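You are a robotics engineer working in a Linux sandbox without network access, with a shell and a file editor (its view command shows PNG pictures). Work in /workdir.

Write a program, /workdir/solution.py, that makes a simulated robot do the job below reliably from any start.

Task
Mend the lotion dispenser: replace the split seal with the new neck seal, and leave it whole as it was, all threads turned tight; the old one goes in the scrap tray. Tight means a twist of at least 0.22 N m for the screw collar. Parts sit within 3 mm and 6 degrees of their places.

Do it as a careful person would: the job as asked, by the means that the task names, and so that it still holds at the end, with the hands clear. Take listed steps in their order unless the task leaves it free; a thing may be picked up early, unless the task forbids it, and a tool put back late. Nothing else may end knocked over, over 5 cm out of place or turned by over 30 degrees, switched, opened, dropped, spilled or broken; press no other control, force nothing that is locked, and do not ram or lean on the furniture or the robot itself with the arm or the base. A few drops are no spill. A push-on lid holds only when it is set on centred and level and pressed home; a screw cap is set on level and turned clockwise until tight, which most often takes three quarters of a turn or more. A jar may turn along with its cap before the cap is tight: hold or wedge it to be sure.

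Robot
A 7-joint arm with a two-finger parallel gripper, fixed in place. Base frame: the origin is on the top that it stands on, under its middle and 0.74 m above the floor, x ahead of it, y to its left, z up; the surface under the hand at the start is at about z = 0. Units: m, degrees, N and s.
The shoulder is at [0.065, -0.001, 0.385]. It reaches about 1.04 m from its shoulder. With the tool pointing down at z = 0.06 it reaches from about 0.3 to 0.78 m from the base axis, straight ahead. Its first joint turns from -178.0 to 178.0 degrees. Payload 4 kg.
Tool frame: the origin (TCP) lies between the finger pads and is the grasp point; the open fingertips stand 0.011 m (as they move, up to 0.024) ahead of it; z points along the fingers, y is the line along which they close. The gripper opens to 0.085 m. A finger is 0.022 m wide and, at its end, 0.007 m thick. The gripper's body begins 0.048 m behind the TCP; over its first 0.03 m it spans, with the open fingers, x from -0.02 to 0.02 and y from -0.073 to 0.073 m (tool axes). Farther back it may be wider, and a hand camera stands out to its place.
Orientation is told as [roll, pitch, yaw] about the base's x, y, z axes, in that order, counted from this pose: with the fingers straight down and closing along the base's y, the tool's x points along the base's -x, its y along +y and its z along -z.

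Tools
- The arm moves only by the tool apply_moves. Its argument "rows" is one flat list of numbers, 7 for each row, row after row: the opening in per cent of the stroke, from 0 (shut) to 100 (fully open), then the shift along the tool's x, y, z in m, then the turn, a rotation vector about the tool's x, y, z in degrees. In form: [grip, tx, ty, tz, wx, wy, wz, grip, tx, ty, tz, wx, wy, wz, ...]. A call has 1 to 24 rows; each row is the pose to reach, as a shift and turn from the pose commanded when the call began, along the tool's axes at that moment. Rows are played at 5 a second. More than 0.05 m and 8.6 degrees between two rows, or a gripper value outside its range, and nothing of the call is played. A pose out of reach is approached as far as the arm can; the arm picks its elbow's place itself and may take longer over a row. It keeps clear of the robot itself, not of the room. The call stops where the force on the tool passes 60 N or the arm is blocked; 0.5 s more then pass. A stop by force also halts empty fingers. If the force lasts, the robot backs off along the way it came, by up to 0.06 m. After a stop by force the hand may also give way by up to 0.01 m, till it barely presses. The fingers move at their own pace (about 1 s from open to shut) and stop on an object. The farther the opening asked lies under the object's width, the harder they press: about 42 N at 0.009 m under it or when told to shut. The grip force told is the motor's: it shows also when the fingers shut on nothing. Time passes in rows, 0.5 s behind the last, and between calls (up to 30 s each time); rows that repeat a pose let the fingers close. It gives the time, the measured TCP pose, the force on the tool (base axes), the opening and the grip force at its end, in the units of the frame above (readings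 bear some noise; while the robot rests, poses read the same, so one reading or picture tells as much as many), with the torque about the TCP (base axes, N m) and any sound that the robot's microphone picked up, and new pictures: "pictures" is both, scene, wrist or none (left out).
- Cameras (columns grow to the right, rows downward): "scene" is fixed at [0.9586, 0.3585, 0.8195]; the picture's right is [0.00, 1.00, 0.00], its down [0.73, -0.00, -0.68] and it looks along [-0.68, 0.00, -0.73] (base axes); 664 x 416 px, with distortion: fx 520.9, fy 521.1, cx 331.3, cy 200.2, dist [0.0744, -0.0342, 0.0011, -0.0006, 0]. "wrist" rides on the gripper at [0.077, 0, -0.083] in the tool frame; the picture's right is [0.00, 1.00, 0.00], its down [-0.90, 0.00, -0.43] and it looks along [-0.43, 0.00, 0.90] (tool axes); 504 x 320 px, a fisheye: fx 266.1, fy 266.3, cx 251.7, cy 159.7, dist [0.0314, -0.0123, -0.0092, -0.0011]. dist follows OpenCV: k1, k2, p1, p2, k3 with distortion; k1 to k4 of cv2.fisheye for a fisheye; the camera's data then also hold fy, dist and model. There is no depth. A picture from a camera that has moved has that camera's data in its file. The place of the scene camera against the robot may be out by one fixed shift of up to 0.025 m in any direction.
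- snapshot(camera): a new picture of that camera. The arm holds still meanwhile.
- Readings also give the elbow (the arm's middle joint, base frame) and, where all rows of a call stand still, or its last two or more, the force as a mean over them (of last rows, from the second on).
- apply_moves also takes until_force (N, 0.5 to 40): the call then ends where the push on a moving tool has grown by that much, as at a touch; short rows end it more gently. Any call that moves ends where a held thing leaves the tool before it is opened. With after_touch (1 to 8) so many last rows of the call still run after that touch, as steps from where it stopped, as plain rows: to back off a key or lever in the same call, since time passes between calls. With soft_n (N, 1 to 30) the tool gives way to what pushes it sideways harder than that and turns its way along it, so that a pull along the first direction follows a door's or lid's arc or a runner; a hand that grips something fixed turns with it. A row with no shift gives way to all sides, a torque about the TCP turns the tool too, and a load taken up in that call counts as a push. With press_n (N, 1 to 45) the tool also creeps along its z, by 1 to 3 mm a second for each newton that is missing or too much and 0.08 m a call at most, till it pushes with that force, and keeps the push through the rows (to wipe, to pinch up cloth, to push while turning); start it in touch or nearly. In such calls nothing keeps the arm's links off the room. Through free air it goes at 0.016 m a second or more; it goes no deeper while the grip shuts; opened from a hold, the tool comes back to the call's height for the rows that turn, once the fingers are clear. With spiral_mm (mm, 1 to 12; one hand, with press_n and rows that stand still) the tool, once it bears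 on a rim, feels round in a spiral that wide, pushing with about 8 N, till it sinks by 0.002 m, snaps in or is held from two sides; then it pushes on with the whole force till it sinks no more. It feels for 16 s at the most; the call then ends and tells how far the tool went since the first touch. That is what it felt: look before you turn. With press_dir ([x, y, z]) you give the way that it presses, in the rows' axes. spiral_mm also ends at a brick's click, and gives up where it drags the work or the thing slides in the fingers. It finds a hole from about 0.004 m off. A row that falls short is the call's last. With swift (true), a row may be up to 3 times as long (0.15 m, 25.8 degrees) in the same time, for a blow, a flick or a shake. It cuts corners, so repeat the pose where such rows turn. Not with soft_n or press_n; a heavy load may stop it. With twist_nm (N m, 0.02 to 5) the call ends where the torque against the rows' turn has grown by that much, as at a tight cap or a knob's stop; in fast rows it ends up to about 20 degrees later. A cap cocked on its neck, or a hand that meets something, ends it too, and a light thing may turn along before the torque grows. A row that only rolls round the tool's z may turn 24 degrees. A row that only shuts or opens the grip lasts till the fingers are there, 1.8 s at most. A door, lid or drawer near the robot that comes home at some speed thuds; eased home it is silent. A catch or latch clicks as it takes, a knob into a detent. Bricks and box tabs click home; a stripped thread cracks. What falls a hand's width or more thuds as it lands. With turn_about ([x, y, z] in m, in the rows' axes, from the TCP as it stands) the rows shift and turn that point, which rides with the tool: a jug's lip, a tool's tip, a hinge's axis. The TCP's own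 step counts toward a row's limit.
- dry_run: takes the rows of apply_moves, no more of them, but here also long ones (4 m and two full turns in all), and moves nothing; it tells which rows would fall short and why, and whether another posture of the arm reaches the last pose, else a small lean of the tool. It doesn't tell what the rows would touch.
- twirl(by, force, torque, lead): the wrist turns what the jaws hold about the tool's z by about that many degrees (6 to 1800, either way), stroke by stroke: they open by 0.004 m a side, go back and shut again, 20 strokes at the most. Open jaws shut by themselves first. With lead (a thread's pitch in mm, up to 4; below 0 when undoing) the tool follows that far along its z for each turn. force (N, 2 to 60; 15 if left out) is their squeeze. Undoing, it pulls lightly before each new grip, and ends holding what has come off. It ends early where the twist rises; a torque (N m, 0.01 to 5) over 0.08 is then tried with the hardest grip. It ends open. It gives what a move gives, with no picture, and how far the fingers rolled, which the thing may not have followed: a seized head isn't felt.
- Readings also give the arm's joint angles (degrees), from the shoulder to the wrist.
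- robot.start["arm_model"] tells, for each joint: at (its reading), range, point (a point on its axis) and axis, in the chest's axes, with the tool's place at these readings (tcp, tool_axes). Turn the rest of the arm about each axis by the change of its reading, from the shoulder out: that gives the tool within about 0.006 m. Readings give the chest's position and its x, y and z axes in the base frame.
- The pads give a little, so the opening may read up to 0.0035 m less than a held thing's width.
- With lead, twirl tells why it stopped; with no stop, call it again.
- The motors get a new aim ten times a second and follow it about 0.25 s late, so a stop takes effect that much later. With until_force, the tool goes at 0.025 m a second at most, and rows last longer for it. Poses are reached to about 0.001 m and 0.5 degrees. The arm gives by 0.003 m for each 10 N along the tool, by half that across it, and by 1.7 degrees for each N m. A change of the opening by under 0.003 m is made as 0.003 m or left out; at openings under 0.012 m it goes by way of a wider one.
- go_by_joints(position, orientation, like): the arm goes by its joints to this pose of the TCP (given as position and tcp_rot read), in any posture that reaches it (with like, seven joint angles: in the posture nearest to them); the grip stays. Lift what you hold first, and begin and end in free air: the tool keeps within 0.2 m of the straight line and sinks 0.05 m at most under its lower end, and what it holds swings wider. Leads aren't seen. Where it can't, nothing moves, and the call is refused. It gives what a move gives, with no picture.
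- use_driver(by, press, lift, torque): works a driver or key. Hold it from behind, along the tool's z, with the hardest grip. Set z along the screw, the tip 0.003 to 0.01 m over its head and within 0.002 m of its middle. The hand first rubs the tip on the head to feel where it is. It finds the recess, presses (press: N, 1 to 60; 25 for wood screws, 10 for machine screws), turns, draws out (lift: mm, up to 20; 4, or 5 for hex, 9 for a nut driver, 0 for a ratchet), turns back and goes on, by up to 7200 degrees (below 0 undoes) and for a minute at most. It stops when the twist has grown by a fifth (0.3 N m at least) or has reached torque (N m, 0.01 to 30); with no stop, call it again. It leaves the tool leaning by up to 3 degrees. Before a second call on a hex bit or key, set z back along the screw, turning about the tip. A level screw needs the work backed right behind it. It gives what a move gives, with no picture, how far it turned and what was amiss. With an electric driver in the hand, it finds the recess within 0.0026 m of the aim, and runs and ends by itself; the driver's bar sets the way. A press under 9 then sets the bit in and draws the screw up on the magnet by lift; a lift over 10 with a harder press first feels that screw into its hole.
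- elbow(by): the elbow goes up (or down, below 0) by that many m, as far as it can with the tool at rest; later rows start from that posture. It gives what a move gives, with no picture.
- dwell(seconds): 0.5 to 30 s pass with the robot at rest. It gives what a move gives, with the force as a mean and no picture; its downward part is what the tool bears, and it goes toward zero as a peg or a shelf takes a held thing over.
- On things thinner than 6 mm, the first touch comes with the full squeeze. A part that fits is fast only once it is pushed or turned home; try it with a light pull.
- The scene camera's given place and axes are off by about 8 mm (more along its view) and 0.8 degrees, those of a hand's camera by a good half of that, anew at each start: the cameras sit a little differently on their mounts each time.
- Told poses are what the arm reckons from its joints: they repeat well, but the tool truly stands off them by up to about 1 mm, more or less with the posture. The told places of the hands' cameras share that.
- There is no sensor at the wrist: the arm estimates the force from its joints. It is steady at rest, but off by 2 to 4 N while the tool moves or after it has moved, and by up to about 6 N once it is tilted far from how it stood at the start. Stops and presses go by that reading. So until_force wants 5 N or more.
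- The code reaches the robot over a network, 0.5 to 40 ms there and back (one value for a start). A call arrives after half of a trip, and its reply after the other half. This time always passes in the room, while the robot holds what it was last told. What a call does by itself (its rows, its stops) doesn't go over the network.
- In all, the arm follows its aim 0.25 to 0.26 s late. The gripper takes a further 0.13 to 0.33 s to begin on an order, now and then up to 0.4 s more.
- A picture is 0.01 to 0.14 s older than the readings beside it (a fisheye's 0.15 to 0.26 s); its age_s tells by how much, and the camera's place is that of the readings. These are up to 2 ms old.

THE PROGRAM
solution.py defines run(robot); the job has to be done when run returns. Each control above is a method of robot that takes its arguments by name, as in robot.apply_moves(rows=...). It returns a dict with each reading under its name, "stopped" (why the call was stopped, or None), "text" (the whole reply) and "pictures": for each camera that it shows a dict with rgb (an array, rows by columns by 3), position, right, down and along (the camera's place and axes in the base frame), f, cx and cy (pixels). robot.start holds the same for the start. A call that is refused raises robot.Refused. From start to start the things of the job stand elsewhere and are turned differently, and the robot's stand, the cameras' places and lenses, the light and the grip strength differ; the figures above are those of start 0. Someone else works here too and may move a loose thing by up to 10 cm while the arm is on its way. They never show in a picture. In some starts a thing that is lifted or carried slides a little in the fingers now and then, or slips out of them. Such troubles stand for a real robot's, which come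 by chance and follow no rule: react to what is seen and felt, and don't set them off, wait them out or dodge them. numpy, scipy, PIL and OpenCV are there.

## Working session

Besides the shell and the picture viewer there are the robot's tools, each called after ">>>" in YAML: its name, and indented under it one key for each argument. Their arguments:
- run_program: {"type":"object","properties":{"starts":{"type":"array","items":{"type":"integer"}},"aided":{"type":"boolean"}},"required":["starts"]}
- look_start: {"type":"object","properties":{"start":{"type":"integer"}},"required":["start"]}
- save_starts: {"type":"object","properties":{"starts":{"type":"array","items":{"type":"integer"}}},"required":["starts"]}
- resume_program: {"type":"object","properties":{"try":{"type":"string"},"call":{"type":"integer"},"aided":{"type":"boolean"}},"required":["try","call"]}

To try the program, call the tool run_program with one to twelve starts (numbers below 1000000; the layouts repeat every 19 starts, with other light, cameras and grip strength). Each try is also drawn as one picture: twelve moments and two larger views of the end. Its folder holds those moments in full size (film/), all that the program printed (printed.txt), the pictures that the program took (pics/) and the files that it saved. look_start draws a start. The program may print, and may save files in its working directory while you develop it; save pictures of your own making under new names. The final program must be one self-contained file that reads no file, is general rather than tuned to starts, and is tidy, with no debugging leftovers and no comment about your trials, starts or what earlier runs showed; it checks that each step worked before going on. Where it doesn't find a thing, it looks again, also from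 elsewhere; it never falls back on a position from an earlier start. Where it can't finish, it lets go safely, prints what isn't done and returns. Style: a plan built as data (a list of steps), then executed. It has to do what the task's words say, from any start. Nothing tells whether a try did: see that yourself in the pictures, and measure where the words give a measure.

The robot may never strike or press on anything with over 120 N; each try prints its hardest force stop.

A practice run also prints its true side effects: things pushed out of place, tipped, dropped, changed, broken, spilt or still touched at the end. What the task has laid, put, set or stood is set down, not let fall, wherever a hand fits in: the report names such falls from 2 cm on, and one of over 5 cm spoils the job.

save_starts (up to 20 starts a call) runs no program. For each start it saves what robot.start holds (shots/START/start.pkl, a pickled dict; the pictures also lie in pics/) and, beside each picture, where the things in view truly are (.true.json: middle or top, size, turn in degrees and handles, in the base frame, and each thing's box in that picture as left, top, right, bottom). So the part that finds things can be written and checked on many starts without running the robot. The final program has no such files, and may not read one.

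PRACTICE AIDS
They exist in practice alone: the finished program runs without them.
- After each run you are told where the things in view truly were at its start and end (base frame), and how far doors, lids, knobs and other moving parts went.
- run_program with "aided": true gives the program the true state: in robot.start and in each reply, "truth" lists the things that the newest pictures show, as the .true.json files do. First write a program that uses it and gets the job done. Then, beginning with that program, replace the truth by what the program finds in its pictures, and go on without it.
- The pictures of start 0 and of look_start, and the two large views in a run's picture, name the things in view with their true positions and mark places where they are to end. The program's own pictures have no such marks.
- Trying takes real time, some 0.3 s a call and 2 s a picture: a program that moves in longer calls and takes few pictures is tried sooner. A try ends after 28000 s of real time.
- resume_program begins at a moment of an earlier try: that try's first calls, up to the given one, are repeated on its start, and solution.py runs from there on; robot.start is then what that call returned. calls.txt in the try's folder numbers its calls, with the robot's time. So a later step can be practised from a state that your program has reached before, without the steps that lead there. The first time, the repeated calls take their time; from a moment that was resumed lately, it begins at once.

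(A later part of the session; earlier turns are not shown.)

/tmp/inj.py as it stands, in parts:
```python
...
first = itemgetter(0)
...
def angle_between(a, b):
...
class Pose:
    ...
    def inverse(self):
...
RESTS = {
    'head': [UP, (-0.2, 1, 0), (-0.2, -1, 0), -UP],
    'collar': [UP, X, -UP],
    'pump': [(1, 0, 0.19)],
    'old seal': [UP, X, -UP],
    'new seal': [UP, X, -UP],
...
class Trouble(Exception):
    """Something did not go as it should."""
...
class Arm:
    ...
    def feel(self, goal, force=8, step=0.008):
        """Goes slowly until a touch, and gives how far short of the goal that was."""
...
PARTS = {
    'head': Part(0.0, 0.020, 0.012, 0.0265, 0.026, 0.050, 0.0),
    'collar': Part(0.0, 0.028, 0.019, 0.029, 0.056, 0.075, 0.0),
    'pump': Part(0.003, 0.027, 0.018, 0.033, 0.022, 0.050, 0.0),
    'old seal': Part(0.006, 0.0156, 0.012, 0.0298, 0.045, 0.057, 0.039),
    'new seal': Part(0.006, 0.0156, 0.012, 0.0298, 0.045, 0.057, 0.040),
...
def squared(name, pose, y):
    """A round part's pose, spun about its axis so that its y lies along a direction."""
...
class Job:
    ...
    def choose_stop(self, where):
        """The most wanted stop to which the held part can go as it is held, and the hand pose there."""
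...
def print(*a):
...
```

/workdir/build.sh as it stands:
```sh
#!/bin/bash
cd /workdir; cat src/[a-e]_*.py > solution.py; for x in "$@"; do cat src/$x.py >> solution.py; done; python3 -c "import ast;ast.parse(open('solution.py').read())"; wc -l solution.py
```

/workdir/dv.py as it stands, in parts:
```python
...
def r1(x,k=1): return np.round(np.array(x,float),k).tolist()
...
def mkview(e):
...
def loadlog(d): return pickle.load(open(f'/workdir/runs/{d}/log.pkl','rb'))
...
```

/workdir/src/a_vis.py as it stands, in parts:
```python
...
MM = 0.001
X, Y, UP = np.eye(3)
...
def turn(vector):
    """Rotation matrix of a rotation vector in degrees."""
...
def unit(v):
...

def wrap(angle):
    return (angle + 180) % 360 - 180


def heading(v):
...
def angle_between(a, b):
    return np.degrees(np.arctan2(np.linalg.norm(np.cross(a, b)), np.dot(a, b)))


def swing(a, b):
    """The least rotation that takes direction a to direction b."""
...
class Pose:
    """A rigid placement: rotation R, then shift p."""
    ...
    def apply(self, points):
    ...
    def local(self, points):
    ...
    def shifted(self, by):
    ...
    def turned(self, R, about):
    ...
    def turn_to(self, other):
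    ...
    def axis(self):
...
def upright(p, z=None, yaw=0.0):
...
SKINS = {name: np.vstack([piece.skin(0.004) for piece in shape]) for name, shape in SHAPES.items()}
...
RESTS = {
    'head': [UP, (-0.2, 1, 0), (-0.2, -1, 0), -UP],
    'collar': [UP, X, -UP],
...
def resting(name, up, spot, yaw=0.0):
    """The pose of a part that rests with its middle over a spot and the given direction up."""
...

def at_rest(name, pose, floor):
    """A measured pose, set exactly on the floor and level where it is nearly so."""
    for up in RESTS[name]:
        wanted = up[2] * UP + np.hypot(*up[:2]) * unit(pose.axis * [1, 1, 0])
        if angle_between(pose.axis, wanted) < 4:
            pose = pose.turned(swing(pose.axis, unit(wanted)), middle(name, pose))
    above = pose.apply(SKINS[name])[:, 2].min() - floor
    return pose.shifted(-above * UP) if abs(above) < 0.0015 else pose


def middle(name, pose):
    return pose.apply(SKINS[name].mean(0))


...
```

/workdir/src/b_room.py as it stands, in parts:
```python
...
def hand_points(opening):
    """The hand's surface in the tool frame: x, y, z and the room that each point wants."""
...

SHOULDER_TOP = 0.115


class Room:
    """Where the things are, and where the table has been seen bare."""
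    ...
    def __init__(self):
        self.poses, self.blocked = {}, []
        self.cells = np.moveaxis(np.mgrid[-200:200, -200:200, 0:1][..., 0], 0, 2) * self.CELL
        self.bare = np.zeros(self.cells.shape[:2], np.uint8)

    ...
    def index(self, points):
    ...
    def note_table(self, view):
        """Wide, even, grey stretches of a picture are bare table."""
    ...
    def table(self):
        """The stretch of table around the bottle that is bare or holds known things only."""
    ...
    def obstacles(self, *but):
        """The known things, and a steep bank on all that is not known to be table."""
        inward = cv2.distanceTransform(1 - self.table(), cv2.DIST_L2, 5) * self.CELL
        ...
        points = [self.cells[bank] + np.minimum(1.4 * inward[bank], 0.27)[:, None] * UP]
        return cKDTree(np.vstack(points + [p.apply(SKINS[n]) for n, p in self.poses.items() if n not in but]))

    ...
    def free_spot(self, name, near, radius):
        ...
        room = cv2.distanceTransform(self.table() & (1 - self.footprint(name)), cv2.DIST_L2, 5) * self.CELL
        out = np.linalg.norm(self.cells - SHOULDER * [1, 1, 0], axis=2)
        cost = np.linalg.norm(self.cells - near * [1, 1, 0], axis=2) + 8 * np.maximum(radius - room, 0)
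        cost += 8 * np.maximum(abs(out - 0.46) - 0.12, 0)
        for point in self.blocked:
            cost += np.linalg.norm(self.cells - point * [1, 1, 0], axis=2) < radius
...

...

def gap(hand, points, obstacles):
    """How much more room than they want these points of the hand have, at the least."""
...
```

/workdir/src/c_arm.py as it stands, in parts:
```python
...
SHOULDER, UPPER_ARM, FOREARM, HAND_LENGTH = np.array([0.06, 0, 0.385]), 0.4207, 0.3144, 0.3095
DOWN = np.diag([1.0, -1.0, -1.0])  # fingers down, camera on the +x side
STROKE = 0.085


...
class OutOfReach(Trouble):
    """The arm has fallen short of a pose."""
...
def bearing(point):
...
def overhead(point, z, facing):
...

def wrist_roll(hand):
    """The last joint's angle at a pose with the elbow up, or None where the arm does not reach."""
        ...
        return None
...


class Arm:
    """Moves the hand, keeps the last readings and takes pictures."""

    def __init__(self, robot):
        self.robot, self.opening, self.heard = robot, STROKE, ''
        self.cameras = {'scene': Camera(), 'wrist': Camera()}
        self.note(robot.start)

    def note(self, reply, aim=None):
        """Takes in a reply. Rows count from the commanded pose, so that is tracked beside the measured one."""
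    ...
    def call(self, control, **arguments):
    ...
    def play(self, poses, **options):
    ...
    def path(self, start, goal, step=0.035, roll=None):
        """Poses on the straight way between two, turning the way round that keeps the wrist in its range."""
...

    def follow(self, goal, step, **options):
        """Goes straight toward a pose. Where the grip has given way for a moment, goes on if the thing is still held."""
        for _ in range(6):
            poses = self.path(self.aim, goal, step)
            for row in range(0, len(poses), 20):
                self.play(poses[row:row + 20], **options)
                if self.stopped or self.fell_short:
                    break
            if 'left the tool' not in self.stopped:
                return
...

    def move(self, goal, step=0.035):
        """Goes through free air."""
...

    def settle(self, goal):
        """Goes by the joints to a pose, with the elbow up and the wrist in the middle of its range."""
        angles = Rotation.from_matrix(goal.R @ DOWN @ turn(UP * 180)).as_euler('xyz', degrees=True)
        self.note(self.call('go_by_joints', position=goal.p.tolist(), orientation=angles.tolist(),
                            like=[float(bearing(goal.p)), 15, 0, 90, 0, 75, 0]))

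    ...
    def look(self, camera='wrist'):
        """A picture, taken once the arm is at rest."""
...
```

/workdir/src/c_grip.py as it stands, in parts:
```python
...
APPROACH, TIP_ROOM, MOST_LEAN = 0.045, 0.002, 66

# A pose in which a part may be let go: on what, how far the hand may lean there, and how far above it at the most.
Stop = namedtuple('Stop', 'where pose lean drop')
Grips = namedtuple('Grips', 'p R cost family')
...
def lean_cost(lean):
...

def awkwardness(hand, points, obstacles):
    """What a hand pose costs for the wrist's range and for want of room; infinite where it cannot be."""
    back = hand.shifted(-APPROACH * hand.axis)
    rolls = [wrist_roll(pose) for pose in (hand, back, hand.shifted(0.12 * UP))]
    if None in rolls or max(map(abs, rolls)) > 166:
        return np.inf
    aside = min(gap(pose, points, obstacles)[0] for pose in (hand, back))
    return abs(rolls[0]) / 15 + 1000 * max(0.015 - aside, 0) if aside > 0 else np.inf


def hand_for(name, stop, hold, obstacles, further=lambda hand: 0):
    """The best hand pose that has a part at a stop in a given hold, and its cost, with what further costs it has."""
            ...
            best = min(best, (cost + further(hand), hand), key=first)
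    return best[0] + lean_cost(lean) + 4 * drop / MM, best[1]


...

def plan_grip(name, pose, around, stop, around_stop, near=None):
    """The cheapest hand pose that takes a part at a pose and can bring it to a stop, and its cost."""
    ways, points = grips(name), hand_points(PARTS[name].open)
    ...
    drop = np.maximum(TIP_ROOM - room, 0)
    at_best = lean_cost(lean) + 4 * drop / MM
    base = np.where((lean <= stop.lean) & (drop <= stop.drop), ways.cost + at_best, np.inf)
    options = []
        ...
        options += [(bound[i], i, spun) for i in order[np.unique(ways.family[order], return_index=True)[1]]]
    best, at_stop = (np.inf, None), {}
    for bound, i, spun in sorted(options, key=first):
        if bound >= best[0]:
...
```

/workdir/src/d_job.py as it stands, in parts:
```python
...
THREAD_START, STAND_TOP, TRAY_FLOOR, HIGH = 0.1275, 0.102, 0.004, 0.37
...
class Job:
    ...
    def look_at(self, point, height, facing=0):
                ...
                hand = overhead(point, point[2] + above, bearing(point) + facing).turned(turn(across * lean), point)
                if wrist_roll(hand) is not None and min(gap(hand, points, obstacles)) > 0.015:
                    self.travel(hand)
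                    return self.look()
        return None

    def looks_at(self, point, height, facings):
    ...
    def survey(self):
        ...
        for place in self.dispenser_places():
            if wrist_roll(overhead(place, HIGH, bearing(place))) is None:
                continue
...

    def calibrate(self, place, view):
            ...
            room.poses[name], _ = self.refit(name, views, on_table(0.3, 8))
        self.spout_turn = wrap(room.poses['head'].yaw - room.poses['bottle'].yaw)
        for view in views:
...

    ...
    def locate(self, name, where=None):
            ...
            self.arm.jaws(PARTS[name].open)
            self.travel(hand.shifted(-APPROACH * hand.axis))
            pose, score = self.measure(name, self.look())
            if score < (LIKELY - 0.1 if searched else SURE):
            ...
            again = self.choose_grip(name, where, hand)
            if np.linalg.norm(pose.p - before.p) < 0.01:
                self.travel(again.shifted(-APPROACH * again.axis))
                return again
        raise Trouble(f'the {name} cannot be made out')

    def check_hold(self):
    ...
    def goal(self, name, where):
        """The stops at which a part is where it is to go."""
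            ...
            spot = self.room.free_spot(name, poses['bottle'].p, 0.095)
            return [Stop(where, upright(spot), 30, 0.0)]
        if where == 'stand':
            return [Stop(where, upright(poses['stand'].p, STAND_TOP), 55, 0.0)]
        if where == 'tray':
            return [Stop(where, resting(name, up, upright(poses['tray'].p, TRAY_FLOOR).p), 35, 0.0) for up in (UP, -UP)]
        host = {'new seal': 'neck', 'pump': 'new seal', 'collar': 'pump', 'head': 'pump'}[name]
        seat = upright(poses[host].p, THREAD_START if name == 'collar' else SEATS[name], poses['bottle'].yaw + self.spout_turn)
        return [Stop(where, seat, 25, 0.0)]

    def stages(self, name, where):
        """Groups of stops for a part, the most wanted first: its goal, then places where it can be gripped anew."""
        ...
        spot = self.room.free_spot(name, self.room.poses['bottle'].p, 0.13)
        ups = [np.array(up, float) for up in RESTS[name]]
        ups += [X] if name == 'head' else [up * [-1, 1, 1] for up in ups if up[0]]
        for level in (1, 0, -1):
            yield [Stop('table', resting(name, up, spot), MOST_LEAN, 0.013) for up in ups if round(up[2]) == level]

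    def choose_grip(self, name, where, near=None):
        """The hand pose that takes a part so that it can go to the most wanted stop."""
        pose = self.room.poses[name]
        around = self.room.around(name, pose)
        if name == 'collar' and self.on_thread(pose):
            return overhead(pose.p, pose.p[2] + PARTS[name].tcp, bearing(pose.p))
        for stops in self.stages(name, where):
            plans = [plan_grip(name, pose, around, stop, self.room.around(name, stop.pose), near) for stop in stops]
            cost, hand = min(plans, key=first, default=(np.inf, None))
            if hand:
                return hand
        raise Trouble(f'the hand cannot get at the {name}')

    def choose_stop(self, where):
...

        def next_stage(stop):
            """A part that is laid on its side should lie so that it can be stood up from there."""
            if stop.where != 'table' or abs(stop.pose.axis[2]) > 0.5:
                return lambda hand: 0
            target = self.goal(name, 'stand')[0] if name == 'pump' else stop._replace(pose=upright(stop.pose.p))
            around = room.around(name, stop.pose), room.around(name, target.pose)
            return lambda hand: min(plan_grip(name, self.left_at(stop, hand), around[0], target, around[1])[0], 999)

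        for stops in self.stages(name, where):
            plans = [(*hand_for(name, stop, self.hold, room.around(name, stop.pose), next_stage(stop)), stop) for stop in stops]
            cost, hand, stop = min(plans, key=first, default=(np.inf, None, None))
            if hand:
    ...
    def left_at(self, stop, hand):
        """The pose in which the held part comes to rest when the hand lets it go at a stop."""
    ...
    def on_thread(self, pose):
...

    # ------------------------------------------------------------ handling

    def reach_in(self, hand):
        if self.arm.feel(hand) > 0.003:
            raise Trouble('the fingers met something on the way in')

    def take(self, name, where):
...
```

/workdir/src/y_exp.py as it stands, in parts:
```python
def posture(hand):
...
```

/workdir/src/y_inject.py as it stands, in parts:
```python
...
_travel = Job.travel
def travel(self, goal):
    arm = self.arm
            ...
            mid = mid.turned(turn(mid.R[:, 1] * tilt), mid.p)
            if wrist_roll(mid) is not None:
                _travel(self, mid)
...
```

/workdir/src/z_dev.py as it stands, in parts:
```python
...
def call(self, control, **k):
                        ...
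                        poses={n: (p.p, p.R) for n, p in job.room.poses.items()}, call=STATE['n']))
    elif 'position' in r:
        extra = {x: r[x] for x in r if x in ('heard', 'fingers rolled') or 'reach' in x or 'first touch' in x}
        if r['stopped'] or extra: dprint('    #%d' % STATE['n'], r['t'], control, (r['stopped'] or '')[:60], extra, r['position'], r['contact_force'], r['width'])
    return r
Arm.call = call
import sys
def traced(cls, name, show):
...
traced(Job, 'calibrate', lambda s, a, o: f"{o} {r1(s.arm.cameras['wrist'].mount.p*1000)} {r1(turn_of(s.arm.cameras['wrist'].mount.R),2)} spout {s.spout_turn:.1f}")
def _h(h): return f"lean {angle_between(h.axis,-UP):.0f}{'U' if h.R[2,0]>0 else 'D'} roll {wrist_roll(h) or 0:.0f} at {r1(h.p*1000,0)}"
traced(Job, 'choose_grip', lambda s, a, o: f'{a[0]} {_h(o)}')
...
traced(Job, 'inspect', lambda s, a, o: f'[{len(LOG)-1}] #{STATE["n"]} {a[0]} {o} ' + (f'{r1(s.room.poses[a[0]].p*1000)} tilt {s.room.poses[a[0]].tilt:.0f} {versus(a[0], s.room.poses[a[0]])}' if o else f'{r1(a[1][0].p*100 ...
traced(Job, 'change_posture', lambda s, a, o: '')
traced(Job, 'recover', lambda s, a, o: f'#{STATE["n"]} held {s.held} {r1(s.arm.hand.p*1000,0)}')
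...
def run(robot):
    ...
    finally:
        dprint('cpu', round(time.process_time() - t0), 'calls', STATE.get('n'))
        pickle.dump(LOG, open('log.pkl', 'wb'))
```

```bash
cd /workdir && cp -r src src_v2 && python3 - <<'EOF'
p='src/c_arm.py'; s=open(p).read()
a=s.index('def wrist_roll(hand):'); b=s.index('class Arm:')
s=s[:a]+'''def posture(hand, swivel=0):
    """The joint angles and the elbow's place for a hand pose, with the elbow up or swung to the right by so many
    degrees. None where the arm does not reach."""
    def angle(axis, a, b):
        return np.degrees(np.arctan2(cross(a, b) @ axis, a @ b))

    wrist = hand.p - HAND_LENGTH * hand.axis - SHOULDER
    span = np.linalg.norm(wrist)
    if not 0.262 < span < 0.705 or np.hypot(*wrist[:2]) < 0.18:
        return None
    ahead, along = wrist / span, (UPPER_ARM ** 2 + span ** 2 - FOREARM ** 2) / (2 * span)
    left = unit(cross(UP, ahead))
    side = np.cos(np.radians(swivel)) * left + np.sin(np.radians(swivel)) * cross(ahead, left)
    upper = (ahead * along + cross(ahead, side) * np.sqrt(UPPER_ARM ** 2 - along ** 2)) / UPPER_ARM
    fore = (wrist - UPPER_ARM * upper) / FOREARM
    hinge, level = unit(cross(fore, hand.axis)), unit(cross(UP, upper))
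    hinge, level = hinge * (1 if hinge @ side > -0.75 else -1), level * (1 if level @ left > 0 else -1)
    joints = [heading(cross(level, UP)), angle(level, UP, upper), angle(-upper, level, side), angle(side, upper, fore),
              angle(-fore, side, hinge), angle(hinge, fore, hand.axis), angle(-hand.axis, hinge, -hand.R[:, 1])]
    return Posture(joints, SHOULDER + UPPER_ARM * upper) if abs(joints[5]) < 112 else None


def headroom(bench, elbow, hand):
    """How far the arm keeps from the bench's wall and shelf. The elbow is never let in under the shelf."""
    _, left, high = bench.local(np.linspace(elbow, hand.p - HAND_LENGTH * hand.axis, 6)).T
    shelf = np.hypot(np.maximum(SHELF_EDGE - left, 0), np.maximum(SHELF_HEIGHT - high, 0))
    return min(SHELF_EDGE - left[0], shelf.min(), WALL - left[-1]) - 0.07


def strain(hand, bench):
    """What a hand pose costs the arm; infinite where it cannot be reached."""
    for swivel in (0, SWIVEL):
        arm = posture(hand, swivel)
        if arm is None or abs(arm.joints[6]) > 166:
            break
        if headroom(bench, arm.elbow, hand) > 0.025:
            return swivel + abs(arm.joints[6]) / 15 + max(abs(arm.joints[4]) - 70, 0) / 2
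    return np.inf


'''+s[b:]
s=s.replace('''STROKE = 0.085
''','''STROKE, SWIVEL = 0.085, 35
Posture = namedtuple('Posture', 'joints elbow')
''')
s=s.replace('''        self.robot, self.opening, self.heard = robot, STROKE, \'\'
''','''        self.robot, self.opening, self.heard, self.bench = robot, STROKE, \'\', None
''')
s=s.replace('''    def follow(self, goal, step, **options):
        """Goes straight toward a pose. Where the grip has given way for a moment, goes on if the thing is still held."""
        for _ in range(6):
            poses = self.path(self.aim, goal, step)
            for row in range(0, len(poses), 20):
                self.play(poses[row:row + 20], **options)
                if self.stopped or self.fell_short:
                    break
''','''    def safe_rows(self, poses):
        """How many of these poses can be played before the elbow, which drifts, has to be looked at again."""
        if self.bench is None:
            return len(poses)
        elbow, start = np.array(self.reply['elbow']), posture(self.aim)
        now, drift = headroom(self.bench, elbow, self.aim), 0
        for count, (last, pose) in enumerate(zip([self.aim] + poses, poses)):
            then = posture(pose)
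            room = headroom(self.bench, elbow + (then.elbow - start.elbow if start and then else 0), pose)
            if count == 0 and room < min(now + 0.0005, 0):
                raise OutOfReach('the arm would come too near the shelf')
            drift += (0.0012 * pose.turn_to(last) + 0.1 * np.linalg.norm(pose.p - last.p)) * (1 + (pose.tilt < 155) + 2 * (not then))
            if count > 0 and room < drift:
                return count
        return len(poses)

    def follow(self, goal, step, **options):
        """Goes straight toward a pose. Where the grip has given way for a moment, goes on if the thing is still held."""
        for _ in range(6):
            poses = self.path(self.aim, goal, step)
            while poses:
                count = self.safe_rows(poses[:20])
                self.play(poses[:count], **options)
                poses = [] if self.stopped or self.fell_short else poses[count:]
''')
s=s.replace('''    def settle(self, goal):
        """Goes by the joints to a pose, with the elbow up and the wrist in the middle of its range."""
''','''    def settle(self, goal, swivel=0):
        """Goes by the joints to a pose, which puts the elbow and the wrist where the plans expect them."""
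''')
s=s.replace('''        self.note(self.call('go_by_joints', position=goal.p.tolist(), orientation=angles.tolist(),
                            like=[float(bearing(goal.p)), 15, 0, 90, 0, 75, 0]))''','''        self.note(self.call('go_by_joints', position=goal.p.tolist(), orientation=angles.tolist(),
                            like=np.array(posture(goal, swivel).joints).tolist()))''')
open(p,'w').write(s)

p='src/a_vis.py'; s=open(p).read()
s=s.replace('''def wrap(angle):''','''def cross(a, b):
    return np.array([a[1] * b[2] - a[2] * b[1], a[2] * b[0] - a[0] * b[2], a[0] * b[1] - a[1] * b[0]])


def wrap(angle):''')
s=s.replace('np.cross(','cross(')
s=s.replace("""    'head': [UP, (-0.2, 1, 0), (-0.2, -1, 0), -UP],""","""    'head': [UP, (-0.15, 1, -0.1), (-0.15, -1, -0.1), -UP],""")
a=s.index('def at_rest('); b=s.index('def middle(')
s=s[:a]+'''def at_rest(name, pose, floor):
    """A measured pose, set exactly level and on the floor where it is nearly so."""
    level = pose.turned(swing(pose.axis, UP * np.sign(pose.axis[2])), middle(name, pose))
    above = level.apply(SKINS[name])[:, 2].min() - floor
    return level.shifted(-above * UP) if level.turn_to(pose) < 4 and abs(above) < 0.0015 else pose


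'''+s[b:]
open(p,'w').write(s)

p='src/b_room.py'; s=open(p).read()
s=s.replace('''SHOULDER_TOP = 0.115


class Room:''','''# The bench's wall runs along on the left, seen from the stand toward the nest, and carries a shelf.
WALL, SHELF_EDGE, SHELF_HEIGHT = 0.44, 0.2, 0.755
SHOULDER_TOP = 0.115


class Obstacles:
    """What the hand has to keep off, and the hand poses that have already come to nothing."""

    def __init__(self, points, bench, failed):
        self.tree, self.bench, self.failed = cKDTree(points), bench, failed

    def gap(self, hand, points):
        """How much more room than they want these points of the hand have: to the things, and to the table."""
        world = hand.apply(points[:, :3])
        distance = np.minimum(self.tree.query(world, distance_upper_bound=0.06)[0], 0.06)
        distance = np.minimum(distance, WALL - 0.01 - self.bench.local(world)[:, 1])
        return np.min(distance - points[:, 3]), np.min(world[:, 2] - points[:, 3])


class Room:''')
s=s.replace('''        self.poses, self.blocked = {}, []
''','''        self.poses, self.bench, self.blocked, self.failed = {}, None, [], []
''')
s=s.replace('''        return cKDTree(np.vstack(points + [p.apply(SKINS[n]) for n, p in self.poses.items() if n not in but]))''','''        points += [pose.apply(SKINS[name]) for name, pose in self.poses.items() if name not in but]
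        return Obstacles(np.vstack(points), self.bench, self.failed)''')
s=s.replace('''        cost += 8 * np.maximum(abs(out - 0.46) - 0.12, 0)
''','''        cost += 8 * np.maximum(abs(out - 0.46) - 0.12, 0) + np.maximum(self.bench.local(self.cells)[..., 1], 0)
''')
s=s[:s.index('def gap(hand, points, obstacles):')].rstrip()+'\n'
open(p,'w').write(s)

p='src/c_grip.py'; s=open(p).read()
s=s.replace('np.cross(','cross(')
a=s.index('def awkwardness('); b=s.index('def hand_for(')
s=s[:a]+'''def awkwardness(hand, points, obstacles):
    """What a hand pose costs for the arm and for want of room; infinite where it cannot be."""
    back = hand.shifted(-APPROACH * hand.axis)
    cost = max(strain(pose, obstacles.bench) for pose in (hand, back, hand.shifted(0.12 * UP)))
    aside = min(obstacles.gap(pose, points)[0] for pose in (hand, back)) if cost < np.inf else 0
    cost += 60 * sum(np.linalg.norm(hand.p - bad.p) < 0.015 and hand.turn_to(bad) < 20 for bad in obstacles.failed)
    return cost + 1000 * max(0.015 - aside, 0) if aside > 0 else np.inf


'''+s[b:]
s=s.replace('''# A pose in which a part may be let go: on what, how far the hand may lean there, and how far above it at the most.
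Stop = namedtuple('Stop', 'where pose lean drop')''','''# Tilts at which a part may be let go on the table and still tips onto its foot.
TIPPED = {'head': (10, 20), 'collar': (20, 35, 50), 'pump': (), 'old seal': (25, 45, 65), 'new seal': (25, 45, 65)}

# A pose in which a part may be let go: on what, how far the hand may lean there, how far above it the part may be,
# and what choosing it costs.
Stop = namedtuple('Stop', 'where pose lean drop cost', defaults=(0.0, 0))''')
s=s.replace('''    return best[0] + lean_cost(lean) + 4 * drop / MM, best[1]''','''    return best[0] + lean_cost(lean) + 4 * drop / MM + stop.cost, best[1]''')
s=s.replace('''    at_best = lean_cost(lean) + 4 * drop / MM
''','''    at_best = lean_cost(lean) + 4 * drop / MM + stop.cost
''')
s=s.replace('''def plan_grip(name, pose, around, stop, around_stop, near=None):
    """The cheapest hand pose that takes a part at a pose and can bring it to a stop, and its cost."""''','''def plan_grip(name, pose, around, stop, around_stop, near=None, best=(np.inf, None)):
    """The cost and pose of the cheapest hand that takes a part at a pose and can bring it to a stop.
    Gives the best so far if none beats that."""''')
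s=s.replace('''    best, at_stop = (np.inf, None), {}
''','''    at_stop = {}
''')
open(p,'w').write(s)

p='src/d_job.py'; s=open(p).read()
s=s.replace('np.cross(','cross(')
s=s.replace('''                if wrist_roll(hand) is not None and min(gap(hand, points, obstacles)) > 0.015:
                    self.travel(hand)
                    return self.look()
        return None
''','''                if strain(hand, obstacles.bench) < np.inf and min(obstacles.gap(hand, points)) > 0.015:
                    with suppress(OutOfReach):
                        self.travel(hand)
                        return self.look()
                    return None
        return None
''')
s=s.replace("if wrist_roll(overhead(place, HIGH, bearing(place))) is None:","if posture(overhead(place, HIGH, bearing(place))) is None:")
s=s.replace('''        self.spout_turn = wrap(''','''        room.bench = arm.bench = room.poses['nest']
        self.spout_turn = wrap(''')
s=s.replace("upright(spot), 30, 0.0)","upright(spot), 30)").replace("STAND_TOP), 55, 0.0)","STAND_TOP), 55)").replace(".p), 35, 0.0)",".p), 35)").replace("seat, 25, 0.0)","seat, 25)")
s=s.replace('''        ups += [X] if name == 'head' else [up * [-1, 1, 1] for up in ups if up[0]]
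        for level in (1, 0, -1):
            yield [Stop('table', resting(name, up, spot), MOST_LEAN, 0.013) for up in ups if round(up[2]) == level]
''','''        ups += [up * [-1, 1, 1] for up in ups if up[0] and name != 'head']
        ways = [(round(up[2]), up, 0) for up in ups]
        ways += [(1, turn((X if name == 'head' else Y) * side * tilt) @ UP, 2 * tilt) for tilt in TIPPED[name] for side in (1, -1)]
        for stage in (1, 0, -1):
            yield [Stop('table', resting(name, up, spot), MOST_LEAN, 0.013, cost) for level, up, cost in ways if level == stage]
''')
s=s.replace('''            plans = [plan_grip(name, pose, around, stop, self.room.around(name, stop.pose), near) for stop in stops]
            cost, hand = min(plans, key=first, default=(np.inf, None))
            if hand:
                return hand
''','''            cost, hand = self.best_grip(name, pose, stops, near)
            if hand:
                return hand
''')
s=s.replace('''        around = self.room.around(name, pose)
        if name == 'collar' and self.on_thread(pose):''','''        if name == 'collar' and self.on_thread(pose):''')
s=s.replace('''    def choose_grip(self''','''    def best_grip(self, name, pose, stops, near=None):
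        best, around = (np.inf, None), self.room.around(name, pose)
        around_stops = stops and self.room.around(name, stops[0].pose)
        for stop in stops:
            best = plan_grip(name, pose, around, stop, around_stops, near, best)
        return best

    def choose_grip(self''')
a=s.index("        def next_stage(stop):"); b=s.index("        for stops in self.stages(name, where):\n            plans = [(*hand_for")
s=s[:a]+'''        def next_stage(stop):
            """A part that is laid on its side should lie so that it can be stood up from there."""
            if stop.where != 'table' or stop.cost or abs(stop.pose.axis[2]) > 0.5:
                return lambda hand: 0
            stops = next(self.stages(name, None))
            return lambda hand: min(self.best_grip(name, self.left_at(stop, hand), stops)[0], 999)

'''+s[b:]
a=s.index("    def travel(self, goal):"); b=s.index("    # ------------------------------------------------------------ handling")
s=s[:a]+'''    def route(self, goal):
        """The corners of a way that goes up as far as is needed, across, and down."""
        arm, points = self.arm, hand_points(self.arm.opening)
        if self.held:
            skin = self.hold.local(SKINS[self.held][::4])
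            points = np.vstack([points, np.c_[skin, np.zeros(len(skin))]])
        obstacles, start = self.room.obstacles(), arm.aim
        lowest = max(min(start.p[2], 0.3), goal.p[2])
        wanted = min(0.008, *(min(obstacles.gap(pose, points)) - 0.003 for pose in (start, goal)))
        for level in np.arange(lowest, max(lowest, HIGH) + 0.01, 0.02):
            corners = [pose.shifted(UP * max(level - pose.p[2], 0)) for pose in (start, goal)]
            if all(min(obstacles.gap(pose, points)) > max(wanted, 0.001) for pose in arm.path(*corners, 0.02)):
                break
        return corners + [goal]

    def travel(self, goal):
        """Goes to a pose; where the arm gets cramped on the way, goes again in another posture."""
        with suppress(OutOfReach):
            for pose in self.route(goal):
                self.arm.move(pose)
            return
        self.change_posture(SWIVEL * (strain(goal, self.room.bench) > SWIVEL or not self.arm.fell_short))
        for pose in self.route(goal):
            self.arm.move(pose)

    def change_posture(self, swivel):
        """Goes high over the bottle and untwists the arm there."""
        arm, bottle = self.arm, self.room.poses['bottle'].p
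        hub = overhead(bottle, HIGH + 0.04, bearing(bottle))
        with suppress(OutOfReach):
            arm.follow(arm.aim.shifted(UP * max(hub.p[2] - arm.aim.p[2], 0)), 0.035)
        with suppress(OutOfReach):
            arm.follow(Pose(hub.p, swing(arm.aim.axis, -UP) @ arm.aim.R), 0.035)
        arm.settle(hub, swivel)

'''+s[b:]
open(p,'w').write(s)

p='src/z_dev.py'; s=open(p).read()
s=s.replace("roll {wrist_roll(h) or 0:.0f}","roll {posture(h).joints[6] if posture(h) else 999:.0f} strain {strain(h, STATE['job'].room.bench):.0f}")
s=s.replace("traced(Job, 'change_posture', lambda s, a, o: '')","traced(Job, 'change_posture', lambda s, a, o: f'#{STATE[\"n\"]} {a}')")
s=s.replace("""    elif 'position' in r:
""","""    elif 'position' in r:
        if self.bench is not None and hasattr(self, 'hand'):
            _h2 = Pose(r['position'], Rotation.from_euler('xyz', r['tcp_rot'], degrees=True).as_matrix() @ turn(UP * 180) @ DOWN)
            STATE['headroom'] = min(STATE.get('headroom', (9, 0)), (round(headroom(self.bench, np.array(r['elbow']), _h2), 3), STATE['n']))
""")
s=s.replace("'calls', STATE.get('n'))","'calls', STATE.get('n'), 'headroom', STATE.get('headroom'))")
open(p,'w').write(s)
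p='src/y_inject.py'; s=open(p).read()
s=s.replace("wrist_roll(mid) is not None","strain(mid, self.room.bench) < 30")
open(p,'w').write(s)
EOF
grep -n "wrist_roll\|gap(" src/*.py | grep -v "^src/y_\(drop\|exp\|touch\)"
```

```text
src/b_room.py:36:    def gap(self, hand, points):
src/c_grip.py:72:    aside = min(obstacles.gap(pose, points)[0] for pose in (hand, back)) if cost < np.inf else 0
src/d_job.py:51:                if strain(hand, obstacles.bench) < np.inf and min(obstacles.gap(hand, points)) > 0.015:
src/d_job.py:329:        wanted = min(0.008, *(min(obstacles.gap(pose, points)) - 0.003 for pose in (start, goal)))
src/d_job.py:332:            if all(min(obstacles.gap(pose, points)) > max(wanted, 0.001) for pose in arm.path(*corners, 0.02)):
```

```bash
cd /workdir && sed -i 's/ + np.maximum(self.bench.local(self.cells)\[..., 1\], 0)$//' src/b_room.py && cat > e16.py <<'EOF'
from dv import *
log=loadlog(sys.argv[1]); V=[mkview(e) for e in log]
job=Job.__new__(Job); job.room=room=Room(); job.held=None; job.spout_turn=0
for v in V[:6]: v.camera=V[7].camera; room.note_table(v)
room.bench=V[7].poses['nest']
f=lambda h:f"lean {angle_between(h.axis,-UP):.0f}{'U' if h.R[2,0]>0 else 'D'} roll {posture(h).joints[6]:.0f} st {strain(h,room.bench):.0f}"
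def show(name,where,pose=None):
    if pose is not None: room.poses[name]=pose
    pose=room.poses[name]; t0=time.time()
    try: h=job.choose_grip(name,where)
    except Trouble as e: print(name,e); return
    t1=time.time()
    job.held=name; job.hold=squared(name,pose,-h.R[:,1]).inverse()*h; del room.poses[name]
    st,hp=job.choose_stop(where); job.held=None; room.poses[name]=pose; t2=time.time()
    print(f"{name} tilt {pose.tilt:.0f} -> {where}: pick {f(h)} | {st.where} tilt {st.pose.tilt:.0f} {f(hp)} drop {((hp*job.hold.inverse()).p[2]-st.pose.p[2])*1000:.1f} | axis pt {r1(job.hold.local(PARTS[name].middle*UP)*1000)} {t1-t0:.1f}+{t2-t1:.1f}s")
def at(name,where):
    return [v for v,e in zip(V,log) if e['tag'].startswith((name+' '+where)[:12])][0]
if __name__=='__main__':
  for name,where in(('head','table'),('collar','table'),('pump','stand'),('old seal','tray'),('new seal','bottle'),('pump','bottle'),('collar','bottle'),('head','bottle')):
    room.poses=dict(at(name,where).poses); show(name,where)
  for name,where in(('new seal','bottle'),('pump','bottle'),('collar','bottle'),('head','bottle')):
    for uv in ((0.0,-0.25),(-0.12,0.22)):
      room.poses=dict(at(name,where).poses); spot=room.poses['bottle'].apply(np.array([*uv,0]))
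      for up in (RESTS[name] if name!='head' else [(-0.2,1,-0.2),-UP]):
        for yaw in (0,100,220):
            if up is UP or yaw and name!='head' and up[2]==-1: continue
            show(name,where,resting(name,up,spot,yaw))
EOF
python3 e16.py 020_start102
```

```text
head tilt 0 -> table: pick lean 0D roll -8 st 1 | table tilt 0 lean 0D roll 0 st 0 drop 0.0 | axis pt [0.0, 0.0, 14.5] 0.7+0.1s
collar tilt 0 -> table: pick lean 0D roll 0 st 0 | table tilt 0 lean 0D roll 75 st 43 drop 0.0 | axis pt [0.0, 0.0, 10.0] 0.0+0.1s
pump tilt 0 -> stand: pick lean 5D roll -0 st 0 | stand tilt 0 lean 5D roll -0 st 0 drop -0.0 | axis pt [-0.0, -0.0, 15.0] 0.4+0.0s
old seal tilt 0 -> tray: pick lean 0D roll 0 st 0 | tray tilt 0 lean 0D roll 0 st 0 drop -0.0 | axis pt [0.0, 0.0, 17.8] 0.4+0.2s
new seal tilt 0 -> bottle: pick lean 0D roll 0 st 0 | bottle tilt 0 lean 0D roll 0 st 0 drop 0.0 | axis pt [0.0, 0.0, 17.8] 0.3+0.2s
pump tilt 0 -> bottle: pick lean 5D roll -0 st 0 | bottle tilt 0 lean 5D roll 0 st 0 drop -0.0 | axis pt [0.0, -0.0, 15.0] 0.5+0.3s
collar tilt 0 -> bottle: pick lean 10D roll -26 st 2 | bottle tilt 0 lean 10D roll -0 st 0 drop 0.0 | axis pt [-0.0, 0.0, 10.0] 0.7+0.3s
head tilt 0 -> bottle: pick lean 0U roll 0 st 0 | bottle tilt 0 lean 0U roll -8 st 1 drop -0.0 | axis pt [-0.0, 0.0, 14.5] 0.0+0.0s
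new seal tilt 90 -> bottle: pick lean 5U roll 40 st 3 | table tilt 65 lean 20D roll -19 st 41 drop 0.0 | axis pt [-0.0, 0.0, 17.8] 1.6+0.2s
new seal tilt 90 -> bottle: pick lean 25D roll -26 st 2 | table tilt 45 lean 20U roll 162 st 40 drop -0.0 | axis pt [-0.0, -0.0, 17.8] 1.5+0.2s
new seal tilt 90 -> bottle: pick lean 65U roll -156 st 10 | bottle tilt 0 lean 25D roll -0 st 0 drop 0.0 | axis pt [0.0, 0.0, 17.8] 0.2+0.2s
new seal tilt 180 -> bottle: pick lean 60U roll -157 st 10 | table tilt 65 lean 55D roll -14 st 38 drop 7.1 | axis pt [-12.0, -0.0, 20.8] 0.3+0.2s
new seal tilt 90 -> bottle: pick lean 0D roll 134 st 42 | table tilt 65 lean 25U roll 164 st 41 drop 0.0 | axis pt [-0.0, 0.0, 17.8] 0.7+0.1s
new seal tilt 90 -> bottle: pick lean 29D roll -49 st 3 | table tilt 45 lean 20U roll 162 st 40 drop -0.0 | axis pt [0.0, -0.0, 17.8] 1.5+0.2s
new seal tilt 90 -> bottle: pick lean 25D roll -3 st 37 | table tilt 45 lean 20U roll 162 st 40 drop -0.0 | axis pt [0.0, 0.0, 17.8] 1.0+0.2s
new seal tilt 180 -> bottle: pick lean 50D roll 28 st 24 | table tilt 90 lean 40U roll 166 st 44 drop 0.0 | axis pt [12.0, -0.0, 20.8] 0.6+0.8s
pump tilt 79 -> bottle: pick lean 58D roll -7 st 20 | bottle tilt 0 lean 25U roll -129 st 9 drop 0.0 | axis pt [3.0, -0.0, 21.0] 0.2+0.2s
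pump tilt 79 -> bottle: pick lean 34U roll 156 st 10 | stand tilt 0 lean 45D roll 6 st 0 drop -0.0 | axis pt [3.0, -0.0, 15.0] 0.2+0.1s
pump tilt 79 -> bottle: pick lean 54D roll 25 st 2 | bottle tilt 0 lean 25U roll -0 st 0 drop 0.0 | axis pt [-3.0, 0.0, 15.0] 0.3+0.2s
pump tilt 79 -> bottle: pick lean 4U roll -99 st 53 | table tilt 79 lean 4U roll 145 st 44 drop 0.0 | axis pt [3.0, -0.0, 15.0] 0.5+1.0s
pump tilt 79 -> bottle: pick lean 37U roll 152 st 11 | stand tilt 0 lean 45D roll 6 st 0 drop -0.0 | axis pt [3.0, 0.0, 15.0] 0.3+0.1s
pump tilt 79 -> bottle: pick lean 4D roll -4 st 39 | table tilt 79 lean 4D roll -44 st 47 drop 0.0 | axis pt [-3.0, 0.0, 15.0] 0.6+0.7s
collar tilt 90 -> bottle: pick lean 10U roll 96 st 6 | table tilt 50 lean 30D roll -16 st 1 drop 0.0 | axis pt [0.0, 0.0, 10.0] 0.5+0.2s
collar tilt 90 -> bottle: pick lean 20U roll 152 st 10 | table tilt 50 lean 20D roll -18 st 1 drop -0.0 | axis pt [0.0, -0.0, 10.0] 0.6+0.2s
collar tilt 90 -> bottle: pick lean 66U roll -139 st 9 | bottle tilt 0 lean 25D roll 0 st 0 drop -0.0 | axis pt [0.0, -0.0, 10.0] 0.2+0.2s
collar tilt 180 -> bottle: pick lean 45U roll -160 st 11 | table tilt 90 lean 45D roll -14 st 1 drop -0.0 | axis pt [-6.0, 0.0, 16.0] 0.7+2.0s
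collar tilt 90 -> bottle: pick lean 10U roll -148 st 57 | table tilt 50 lean 30D roll -16 st 1 drop 0.0 | axis pt [0.0, 0.0, 10.0] 0.5+0.2s
collar tilt 90 -> bottle: pick lean 25U roll 120 st 8 | table tilt 50 lean 20D roll -18 st 1 drop -0.0 | axis pt [-0.0, 0.0, 10.0] 0.7+0.2s
collar tilt 90 -> bottle: pick lean 20D roll -3 st 38 | table tilt 50 lean 20U roll 162 st 11 drop -0.0 | axis pt [0.0, -0.0, 10.0] 0.7+0.2s
collar tilt 180 -> bottle: pick lean 45U roll 163 st 11 | table tilt 90 lean 45D roll -14 st 1 drop 0.0 | axis pt [-6.0, -0.0, 16.0] 0.5+2.1s
head tilt 101 -> bottle: pick lean 36U roll 164 st 11 | table tilt 20 lean 46D roll 1 st 0 drop 9.0 | axis pt [-12.0, 0.0, 17.5] 0.3+0.1s
head tilt 101 -> bottle: pick lean 46U roll -155 st 10 | table tilt 20 lean 36D roll 1 st 0 drop 9.1 | axis pt [-12.0, 0.0, 14.5] 0.3+0.2s
head tilt 101 -> bottle: pick lean 36U roll -6 st 0 | table tilt 20 lean 46D roll 1 st 0 drop 9.0 | axis pt [-12.0, 0.0, 17.5] 0.2+0.1s
head tilt 180 -> bottle: pick lean 55U roll -158 st 11 | table tilt 96 lean 35D roll -62 st 4 drop 8.3 | axis pt [-6.0, -0.0, 20.5] 0.2+4.3s
head tilt 180 -> bottle: pick lean 55U roll -158 st 11 | table tilt 96 lean 35D roll 57 st 4 drop 8.3 | axis pt [-6.0, -0.0, 20.5] 0.2+3.3s
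head tilt 180 -> bottle: pick lean 60U roll 152 st 33 | table tilt 96 lean 33D roll -54 st 7 drop 10.3 | axis pt [-12.0, -0.0, 20.5] 0.2+3.9s
head tilt 101 -> bottle: pick lean 46D roll 30 st 22 | table tilt 20 lean 36U roll 147 st 10 drop 9.1 | axis pt [12.0, -0.0, 14.5] 0.3+0.2s
head tilt 101 -> bottle: pick lean 31D roll -4 st 37 | table tilt 20 lean 51U roll 155 st 10 drop 9.9 | axis pt [12.0, 0.0, 17.5] 0.2+0.1s
head tilt 101 -> bottle: pick lean 7D roll 75 st 37 | table tilt 96 lean 6D roll 15 st 1 drop -0.0 | axis pt [15.0, -0.0, 17.5] 0.3+5.4s
head tilt 180 -> bottle: pick lean 0D roll -44 st 45 | table tilt 180 lean 0D roll 0 st 0 drop 0.0 | axis pt [0.0, 0.0, 17.5] 0.3+0.2s
head tilt 180 -> bottle: pick lean 0D roll 52 st 39 | table tilt 180 lean 0D roll 0 st 0 drop 0.0 | axis pt [0.0, 0.0, 17.5] 0.3+0.2s
head tilt 180 -> bottle: pick lean 55D roll 22 st 14 | table tilt 96 lean 35U roll 117 st 8 drop 12.4 | axis pt [15.0, 0.0, 20.5] 0.2+3.9s
```

```bash
cd /workdir && python3 - <<'EOF'
p='src/c_grip.py'; s=open(p).read()
a=s.index('# Tilts at which a part'); b=s.index('# A pose in which a part may be let go')
s=s[:a]+'''# The ways in which a part rests on the table, the best first. For each, its tilt there and then the tilts from which
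# it tips into that rest by itself.
SEAL_TILTS = [(0, 25, 45, 65), (90,), (180,)]
TILTS = {'head': [(0, 10, 20), (100, 115), (180,)], 'collar': [(0, 20, 35, 55), (90,), (180,)], 'pump': [(79,)],
         'old seal': SEAL_TILTS, 'new seal': SEAL_TILTS}

'''+s[b:]
open(p,'w').write(s)
p='src/d_job.py'; s=open(p).read()
a=s.index("        ups = [np.array(up, float) for up in RESTS[name]]"); b=s.index("    def best_grip(")
s=s[:a]+'''        about = X if name == 'head' else Y
        for tilts in TILTS[name]:
            yield [Stop('table', resting(name, turn(about * angle) @ UP, spot), MOST_LEAN, 0.013, 2 * (tilt - tilts[0]))
                   for tilt in tilts for angle in {tilt, wrap(-tilt) if tilt % 180 else tilt}]

'''+s[b:]
s=s.replace("for tilt in tilts for angle in {tilt, wrap(-tilt) if tilt % 180 else tilt}]","for tilt in tilts for angle in ((tilt, -tilt) if tilt % 180 else (tilt,))]")
s=s.replace("if stop.where != 'table' or stop.cost or abs(stop.pose.axis[2]) > 0.5:","if stop.where != 'table' or not 70 < stop.pose.tilt < 120:")
s=s.replace("        around_stops = stops and self.room.around(name, stops[0].pose)","        around_stops = self.room.around(name, stops[0].pose)")
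s=s.replace("cost, hand, stop = min(plans, key=first, default=(np.inf, None, None))","cost, hand, stop = min(plans, key=first)")
open(p,'w').write(s)
p='src/b_room.py'; s=open(p).read()
s=s.replace('''        out = np.linalg.norm(self.cells - SHOULDER * [1, 1, 0], axis=2)
''','''        out = self.cells - SHOULDER * [1, 1, 0]
        elbow = self.bench.local(SHOULDER + 0.33 * unit(out))[..., 1]
''')
s=s.replace('''        cost += 8 * np.maximum(abs(out - 0.46) - 0.12, 0)
''','''        cost += 8 * np.maximum(abs(np.linalg.norm(out, axis=2) - 0.46) - 0.12, 0) + 8 * np.maximum(elbow - 0.08, 0)
''')
open(p,'w').write(s)
EOF
python3 e16.py 020_start102 | cut -c1-160
```

```text
head tilt 0 -> table: pick lean 0D roll -8 st 1 | table tilt 0 lean 0D roll 0 st 0 drop 0.0 | axis pt [0.0, 0.0, 14.5] 0.7+0.1s
collar tilt 0 -> table: pick lean 0D roll 0 st 0 | table tilt 0 lean 0D roll -0 st 0 drop 0.0 | axis pt [0.0, 0.0, 10.0] 0.0+0.1s
pump tilt 0 -> stand: pick lean 5D roll -0 st 0 | stand tilt 0 lean 5D roll -0 st 0 drop -0.0 | axis pt [-0.0, -0.0, 15.0] 0.4+0.0s
old seal tilt 0 -> tray: pick lean 0D roll 0 st 0 | tray tilt 0 lean 0D roll 0 st 0 drop -0.0 | axis pt [0.0, 0.0, 17.8] 0.4+0.2s
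new seal tilt 0 -> bottle: pick lean 0D roll 0 st 0 | bottle tilt 0 lean 0D roll 0 st 0 drop 0.0 | axis pt [0.0, 0.0, 17.8] 0.3+0.2s
pump tilt 0 -> bottle: pick lean 5D roll -0 st 0 | bottle tilt 0 lean 5D roll 0 st 0 drop -0.0 | axis pt [0.0, -0.0, 15.0] 0.5+0.2s
collar tilt 0 -> bottle: pick lean 10D roll -26 st 2 | bottle tilt 0 lean 10D roll -0 st 0 drop 0.0 | axis pt [-0.0, 0.0, 10.0] 0.6+0.2s
head tilt 0 -> bottle: pick lean 0U roll 0 st 0 | bottle tilt 0 lean 0U roll -8 st 1 drop -0.0 | axis pt [-0.0, 0.0, 14.5] 0.1+0.0s
new seal tilt 90 -> bottle: pick lean 5U roll 40 st 3 | table tilt 65 lean 20D roll 0 st 0 drop -0.0 | axis pt [-0.0, 0.0, 17.8] 0.6+0.2s
new seal tilt 90 -> bottle: pick lean 15D roll -31 st 2 | table tilt 65 lean 10U roll -0 st 0 drop 0.0 | axis pt [-0.0, -0.0, 17.8] 0.5+0.2s
new seal tilt 90 -> bottle: pick lean 65U roll -156 st 10 | bottle tilt 0 lean 25D roll -0 st 0 drop 0.0 | axis pt [0.0, 0.0, 17.8] 0.2+0.2s
new seal tilt 180 -> bottle: pick lean 60U roll -157 st 10 | table tilt 65 lean 55D roll 5 st 0 drop 7.1 | axis pt [-12.0, -0.0, 20.8] 0.3+0.2s
new seal tilt 90 -> bottle: pick lean 0D roll -46 st 45 | table tilt 65 lean 25D roll 0 st 0 drop -0.0 | axis pt [0.0, 0.0, 17.8] 0.6+0.2s
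new seal tilt 90 -> bottle: pick lean 29U roll 131 st 9 | table tilt 45 lean 20D roll -0 st 0 drop -0.0 | axis pt [-0.0, 0.0, 17.8] 0.7+0.2s
new seal tilt 90 -> bottle: pick lean 15D roll -3 st 38 | table tilt 65 lean 10U roll -0 st 0 drop 0.0 | axis pt [-0.0, -0.0, 17.8] 0.7+0.2s
new seal tilt 180 -> bottle: pick lean 45D roll 27 st 26 | table tilt 90 lean 45U roll -165 st 11 drop -0.0 | axis pt [12.0, 0.0, 20.8] 0.6+0.7s
pump tilt 79 -> bottle: pick lean 58D roll -7 st 20 | bottle tilt 0 lean 25U roll -129 st 9 drop 0.0 | axis pt [3.0, -0.0, 21.0] 0.2+0.2s
pump tilt 79 -> bottle: pick lean 34U roll 156 st 10 | stand tilt 0 lean 45D roll 6 st 0 drop -0.0 | axis pt [3.0, -0.0, 15.0] 0.2+0.1s
pump tilt 79 -> bottle: pick lean 54D roll 25 st 2 | bottle tilt 0 lean 25U roll -0 st 0 drop 0.0 | axis pt [-3.0, 0.0, 15.0] 0.3+0.2s
pump tilt 79 -> bottle: pick lean 1U roll 134 st 42 | table tilt 79 lean 1U roll 46 st 3 drop 0.0 | axis pt [-0.0, 0.0, 18.0] 0.3+3.6s
pump tilt 79 -> bottle: pick lean 37U roll 152 st 11 | stand tilt 0 lean 45D roll 6 st 0 drop -0.0 | axis pt [3.0, 0.0, 15.0] 0.3+0.1s
pump tilt 79 -> bottle: pick lean 1U roll -6 st 39 | table tilt 79 lean 1U roll 46 st 3 drop 0.0 | axis pt [0.0, -0.0, 18.0] 0.3+3.5s
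collar tilt 90 -> bottle: pick lean 10U roll 96 st 6 | table tilt 55 lean 25D roll 0 st 0 drop 0.0 | axis pt [0.0, 0.0, 10.0] 0.5+0.2s
collar tilt 90 -> bottle: pick lean 25D roll -26 st 2 | table tilt 55 lean 10U roll -0 st 0 drop -0.0 | axis pt [-0.0, 0.0, 10.0] 0.5+0.2s
collar tilt 90 -> bottle: pick lean 66U roll -139 st 9 | bottle tilt 0 lean 25D roll 0 st 0 drop -0.0 | axis pt [0.0, -0.0, 10.0] 0.2+0.2s
collar tilt 180 -> bottle: pick lean 45U roll -160 st 11 | table tilt 90 lean 45D roll 0 st 0 drop -0.0 | axis pt [-6.0, 0.0, 16.0] 0.7+4.7s
collar tilt 90 -> bottle: pick lean 5U roll -84 st 52 | table tilt 55 lean 30D roll 0 st 0 drop 0.0 | axis pt [0.0, 0.0, 10.0] 0.6+0.2s
collar tilt 90 -> bottle: pick lean 29D roll -49 st 3 | table tilt 55 lean 10U roll 0 st 0 drop -0.0 | axis pt [-0.0, -0.0, 10.0] 0.5+0.2s
collar tilt 90 -> bottle: pick lean 25D roll -3 st 37 | table tilt 55 lean 10U roll 0 st 0 drop -0.0 | axis pt [-0.0, -0.0, 10.0] 0.6+0.2s
collar tilt 180 -> bottle: pick lean 45U roll 163 st 11 | table tilt 90 lean 45D roll -0 st 0 drop 0.0 | axis pt [-6.0, -0.0, 16.0] 0.5+4.6s
head tilt 101 -> bottle: pick lean 36U roll 164 st 11 | table tilt 20 lean 46D roll 1 st 0 drop 9.0 | axis pt [-12.0, 0.0, 17.5] 0.3+0.1s
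head tilt 101 -> bottle: pick lean 46U roll -155 st 10 | table tilt 20 lean 36D roll 1 st 0 drop 9.1 | axis pt [-12.0, 0.0, 14.5] 0.3+0.2s
head tilt 101 -> bottle: pick lean 36U roll -6 st 0 | table tilt 20 lean 46D roll 1 st 0 drop 9.0 | axis pt [-12.0, 0.0, 17.5] 0.2+0.1s
head tilt 180 -> bottle: pick lean 40U roll 154 st 10 | table tilt 100 lean 42D roll 1 st 0 drop 10.7 | axis pt [-12.0, 0.0, 20.5] 0.3+4.7s
head tilt 180 -> bottle: pick lean 45D roll 9 st 1 | table tilt 115 lean 23U roll -43 st 3 drop 2.2 | axis pt [12.0, 0.0, 20.5] 0.2+3.4s
head tilt 180 -> bottle: pick lean 45D roll -4 st 0 | table tilt 100 lean 37U roll -134 st 9 drop 9.2 | axis pt [12.0, 0.0, 20.5] 0.4+4.2s
head tilt 101 -> bottle: pick lean 46D roll 30 st 22 | table tilt 20 lean 36U roll 147 st 10 drop 9.1 | axis pt [12.0, -0.0, 14.5] 0.3+0.2s
head tilt 101 -> bottle: pick lean 31D roll -4 st 37 | table tilt 20 lean 51U roll 155 st 10 drop 9.9 | axis pt [12.0, 0.0, 17.5] 0.2+0.1s
head tilt 101 -> bottle: pick lean 4D roll 92 st 38 | table tilt 100 lean 15D roll 54 st 4 drop 0.0 | axis pt [15.0, -0.0, 20.5] 0.3+8.3s
head tilt 180 -> bottle: pick lean 30D roll -20 st 1 | table tilt 115 lean 47U roll -101 st 7 drop 12.5 | axis pt [3.0, 0.0, 20.5] 0.4+2.2s
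head tilt 180 -> bottle: pick lean 45U roll 161 st 11 | table tilt 100 lean 43D roll -22 st 1 drop 13.7 | axis pt [-9.0, 0.0, 20.5] 0.5+5.4s
head tilt 180 -> bottle: pick lean 45D roll -14 st 1 | table tilt 100 lean 37U roll -134 st 9 drop 9.2 | axis pt [12.0, -0.0, 20.5] 0.3+4.7s
```

```bash
cd /workdir && python3 - <<'EOF'
p='src/d_job.py'; s=open(p).read()
s=s.replace('''        if self.arm.feel(hand) > 0.003:
            raise''','''        if self.arm.feel(hand) > 0.003:
            self.room.failed.append(hand)
            raise''')
s=s.replace('''            self.travel(hand.shifted(-APPROACH * hand.axis))
            pose, score''','''            if not self.approach(hand):
                continue
            pose, score''')
s=s.replace('''            if np.linalg.norm(pose.p - before.p) < 0.01:
                self.travel(again.shifted(-APPROACH * again.axis))
                return again
        raise Trouble(f'the {name} cannot be made out')
''','''            if np.linalg.norm(pose.p - before.p) < 0.01 and self.approach(again):
                return again
        raise Trouble(f'the {name} cannot be made out')

    def approach(self, hand):
        """Goes to where the way in to a grip begins; tells whether the arm got there."""
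        try:
            self.travel(hand.shifted(-APPROACH * hand.axis))
        except OutOfReach:
            self.room.failed.append(hand)
            return False
        return True
''')
open(p,'w').write(s)
EOF
./build.sh z_dev y_inject
```

```text
1760 solution.py
```

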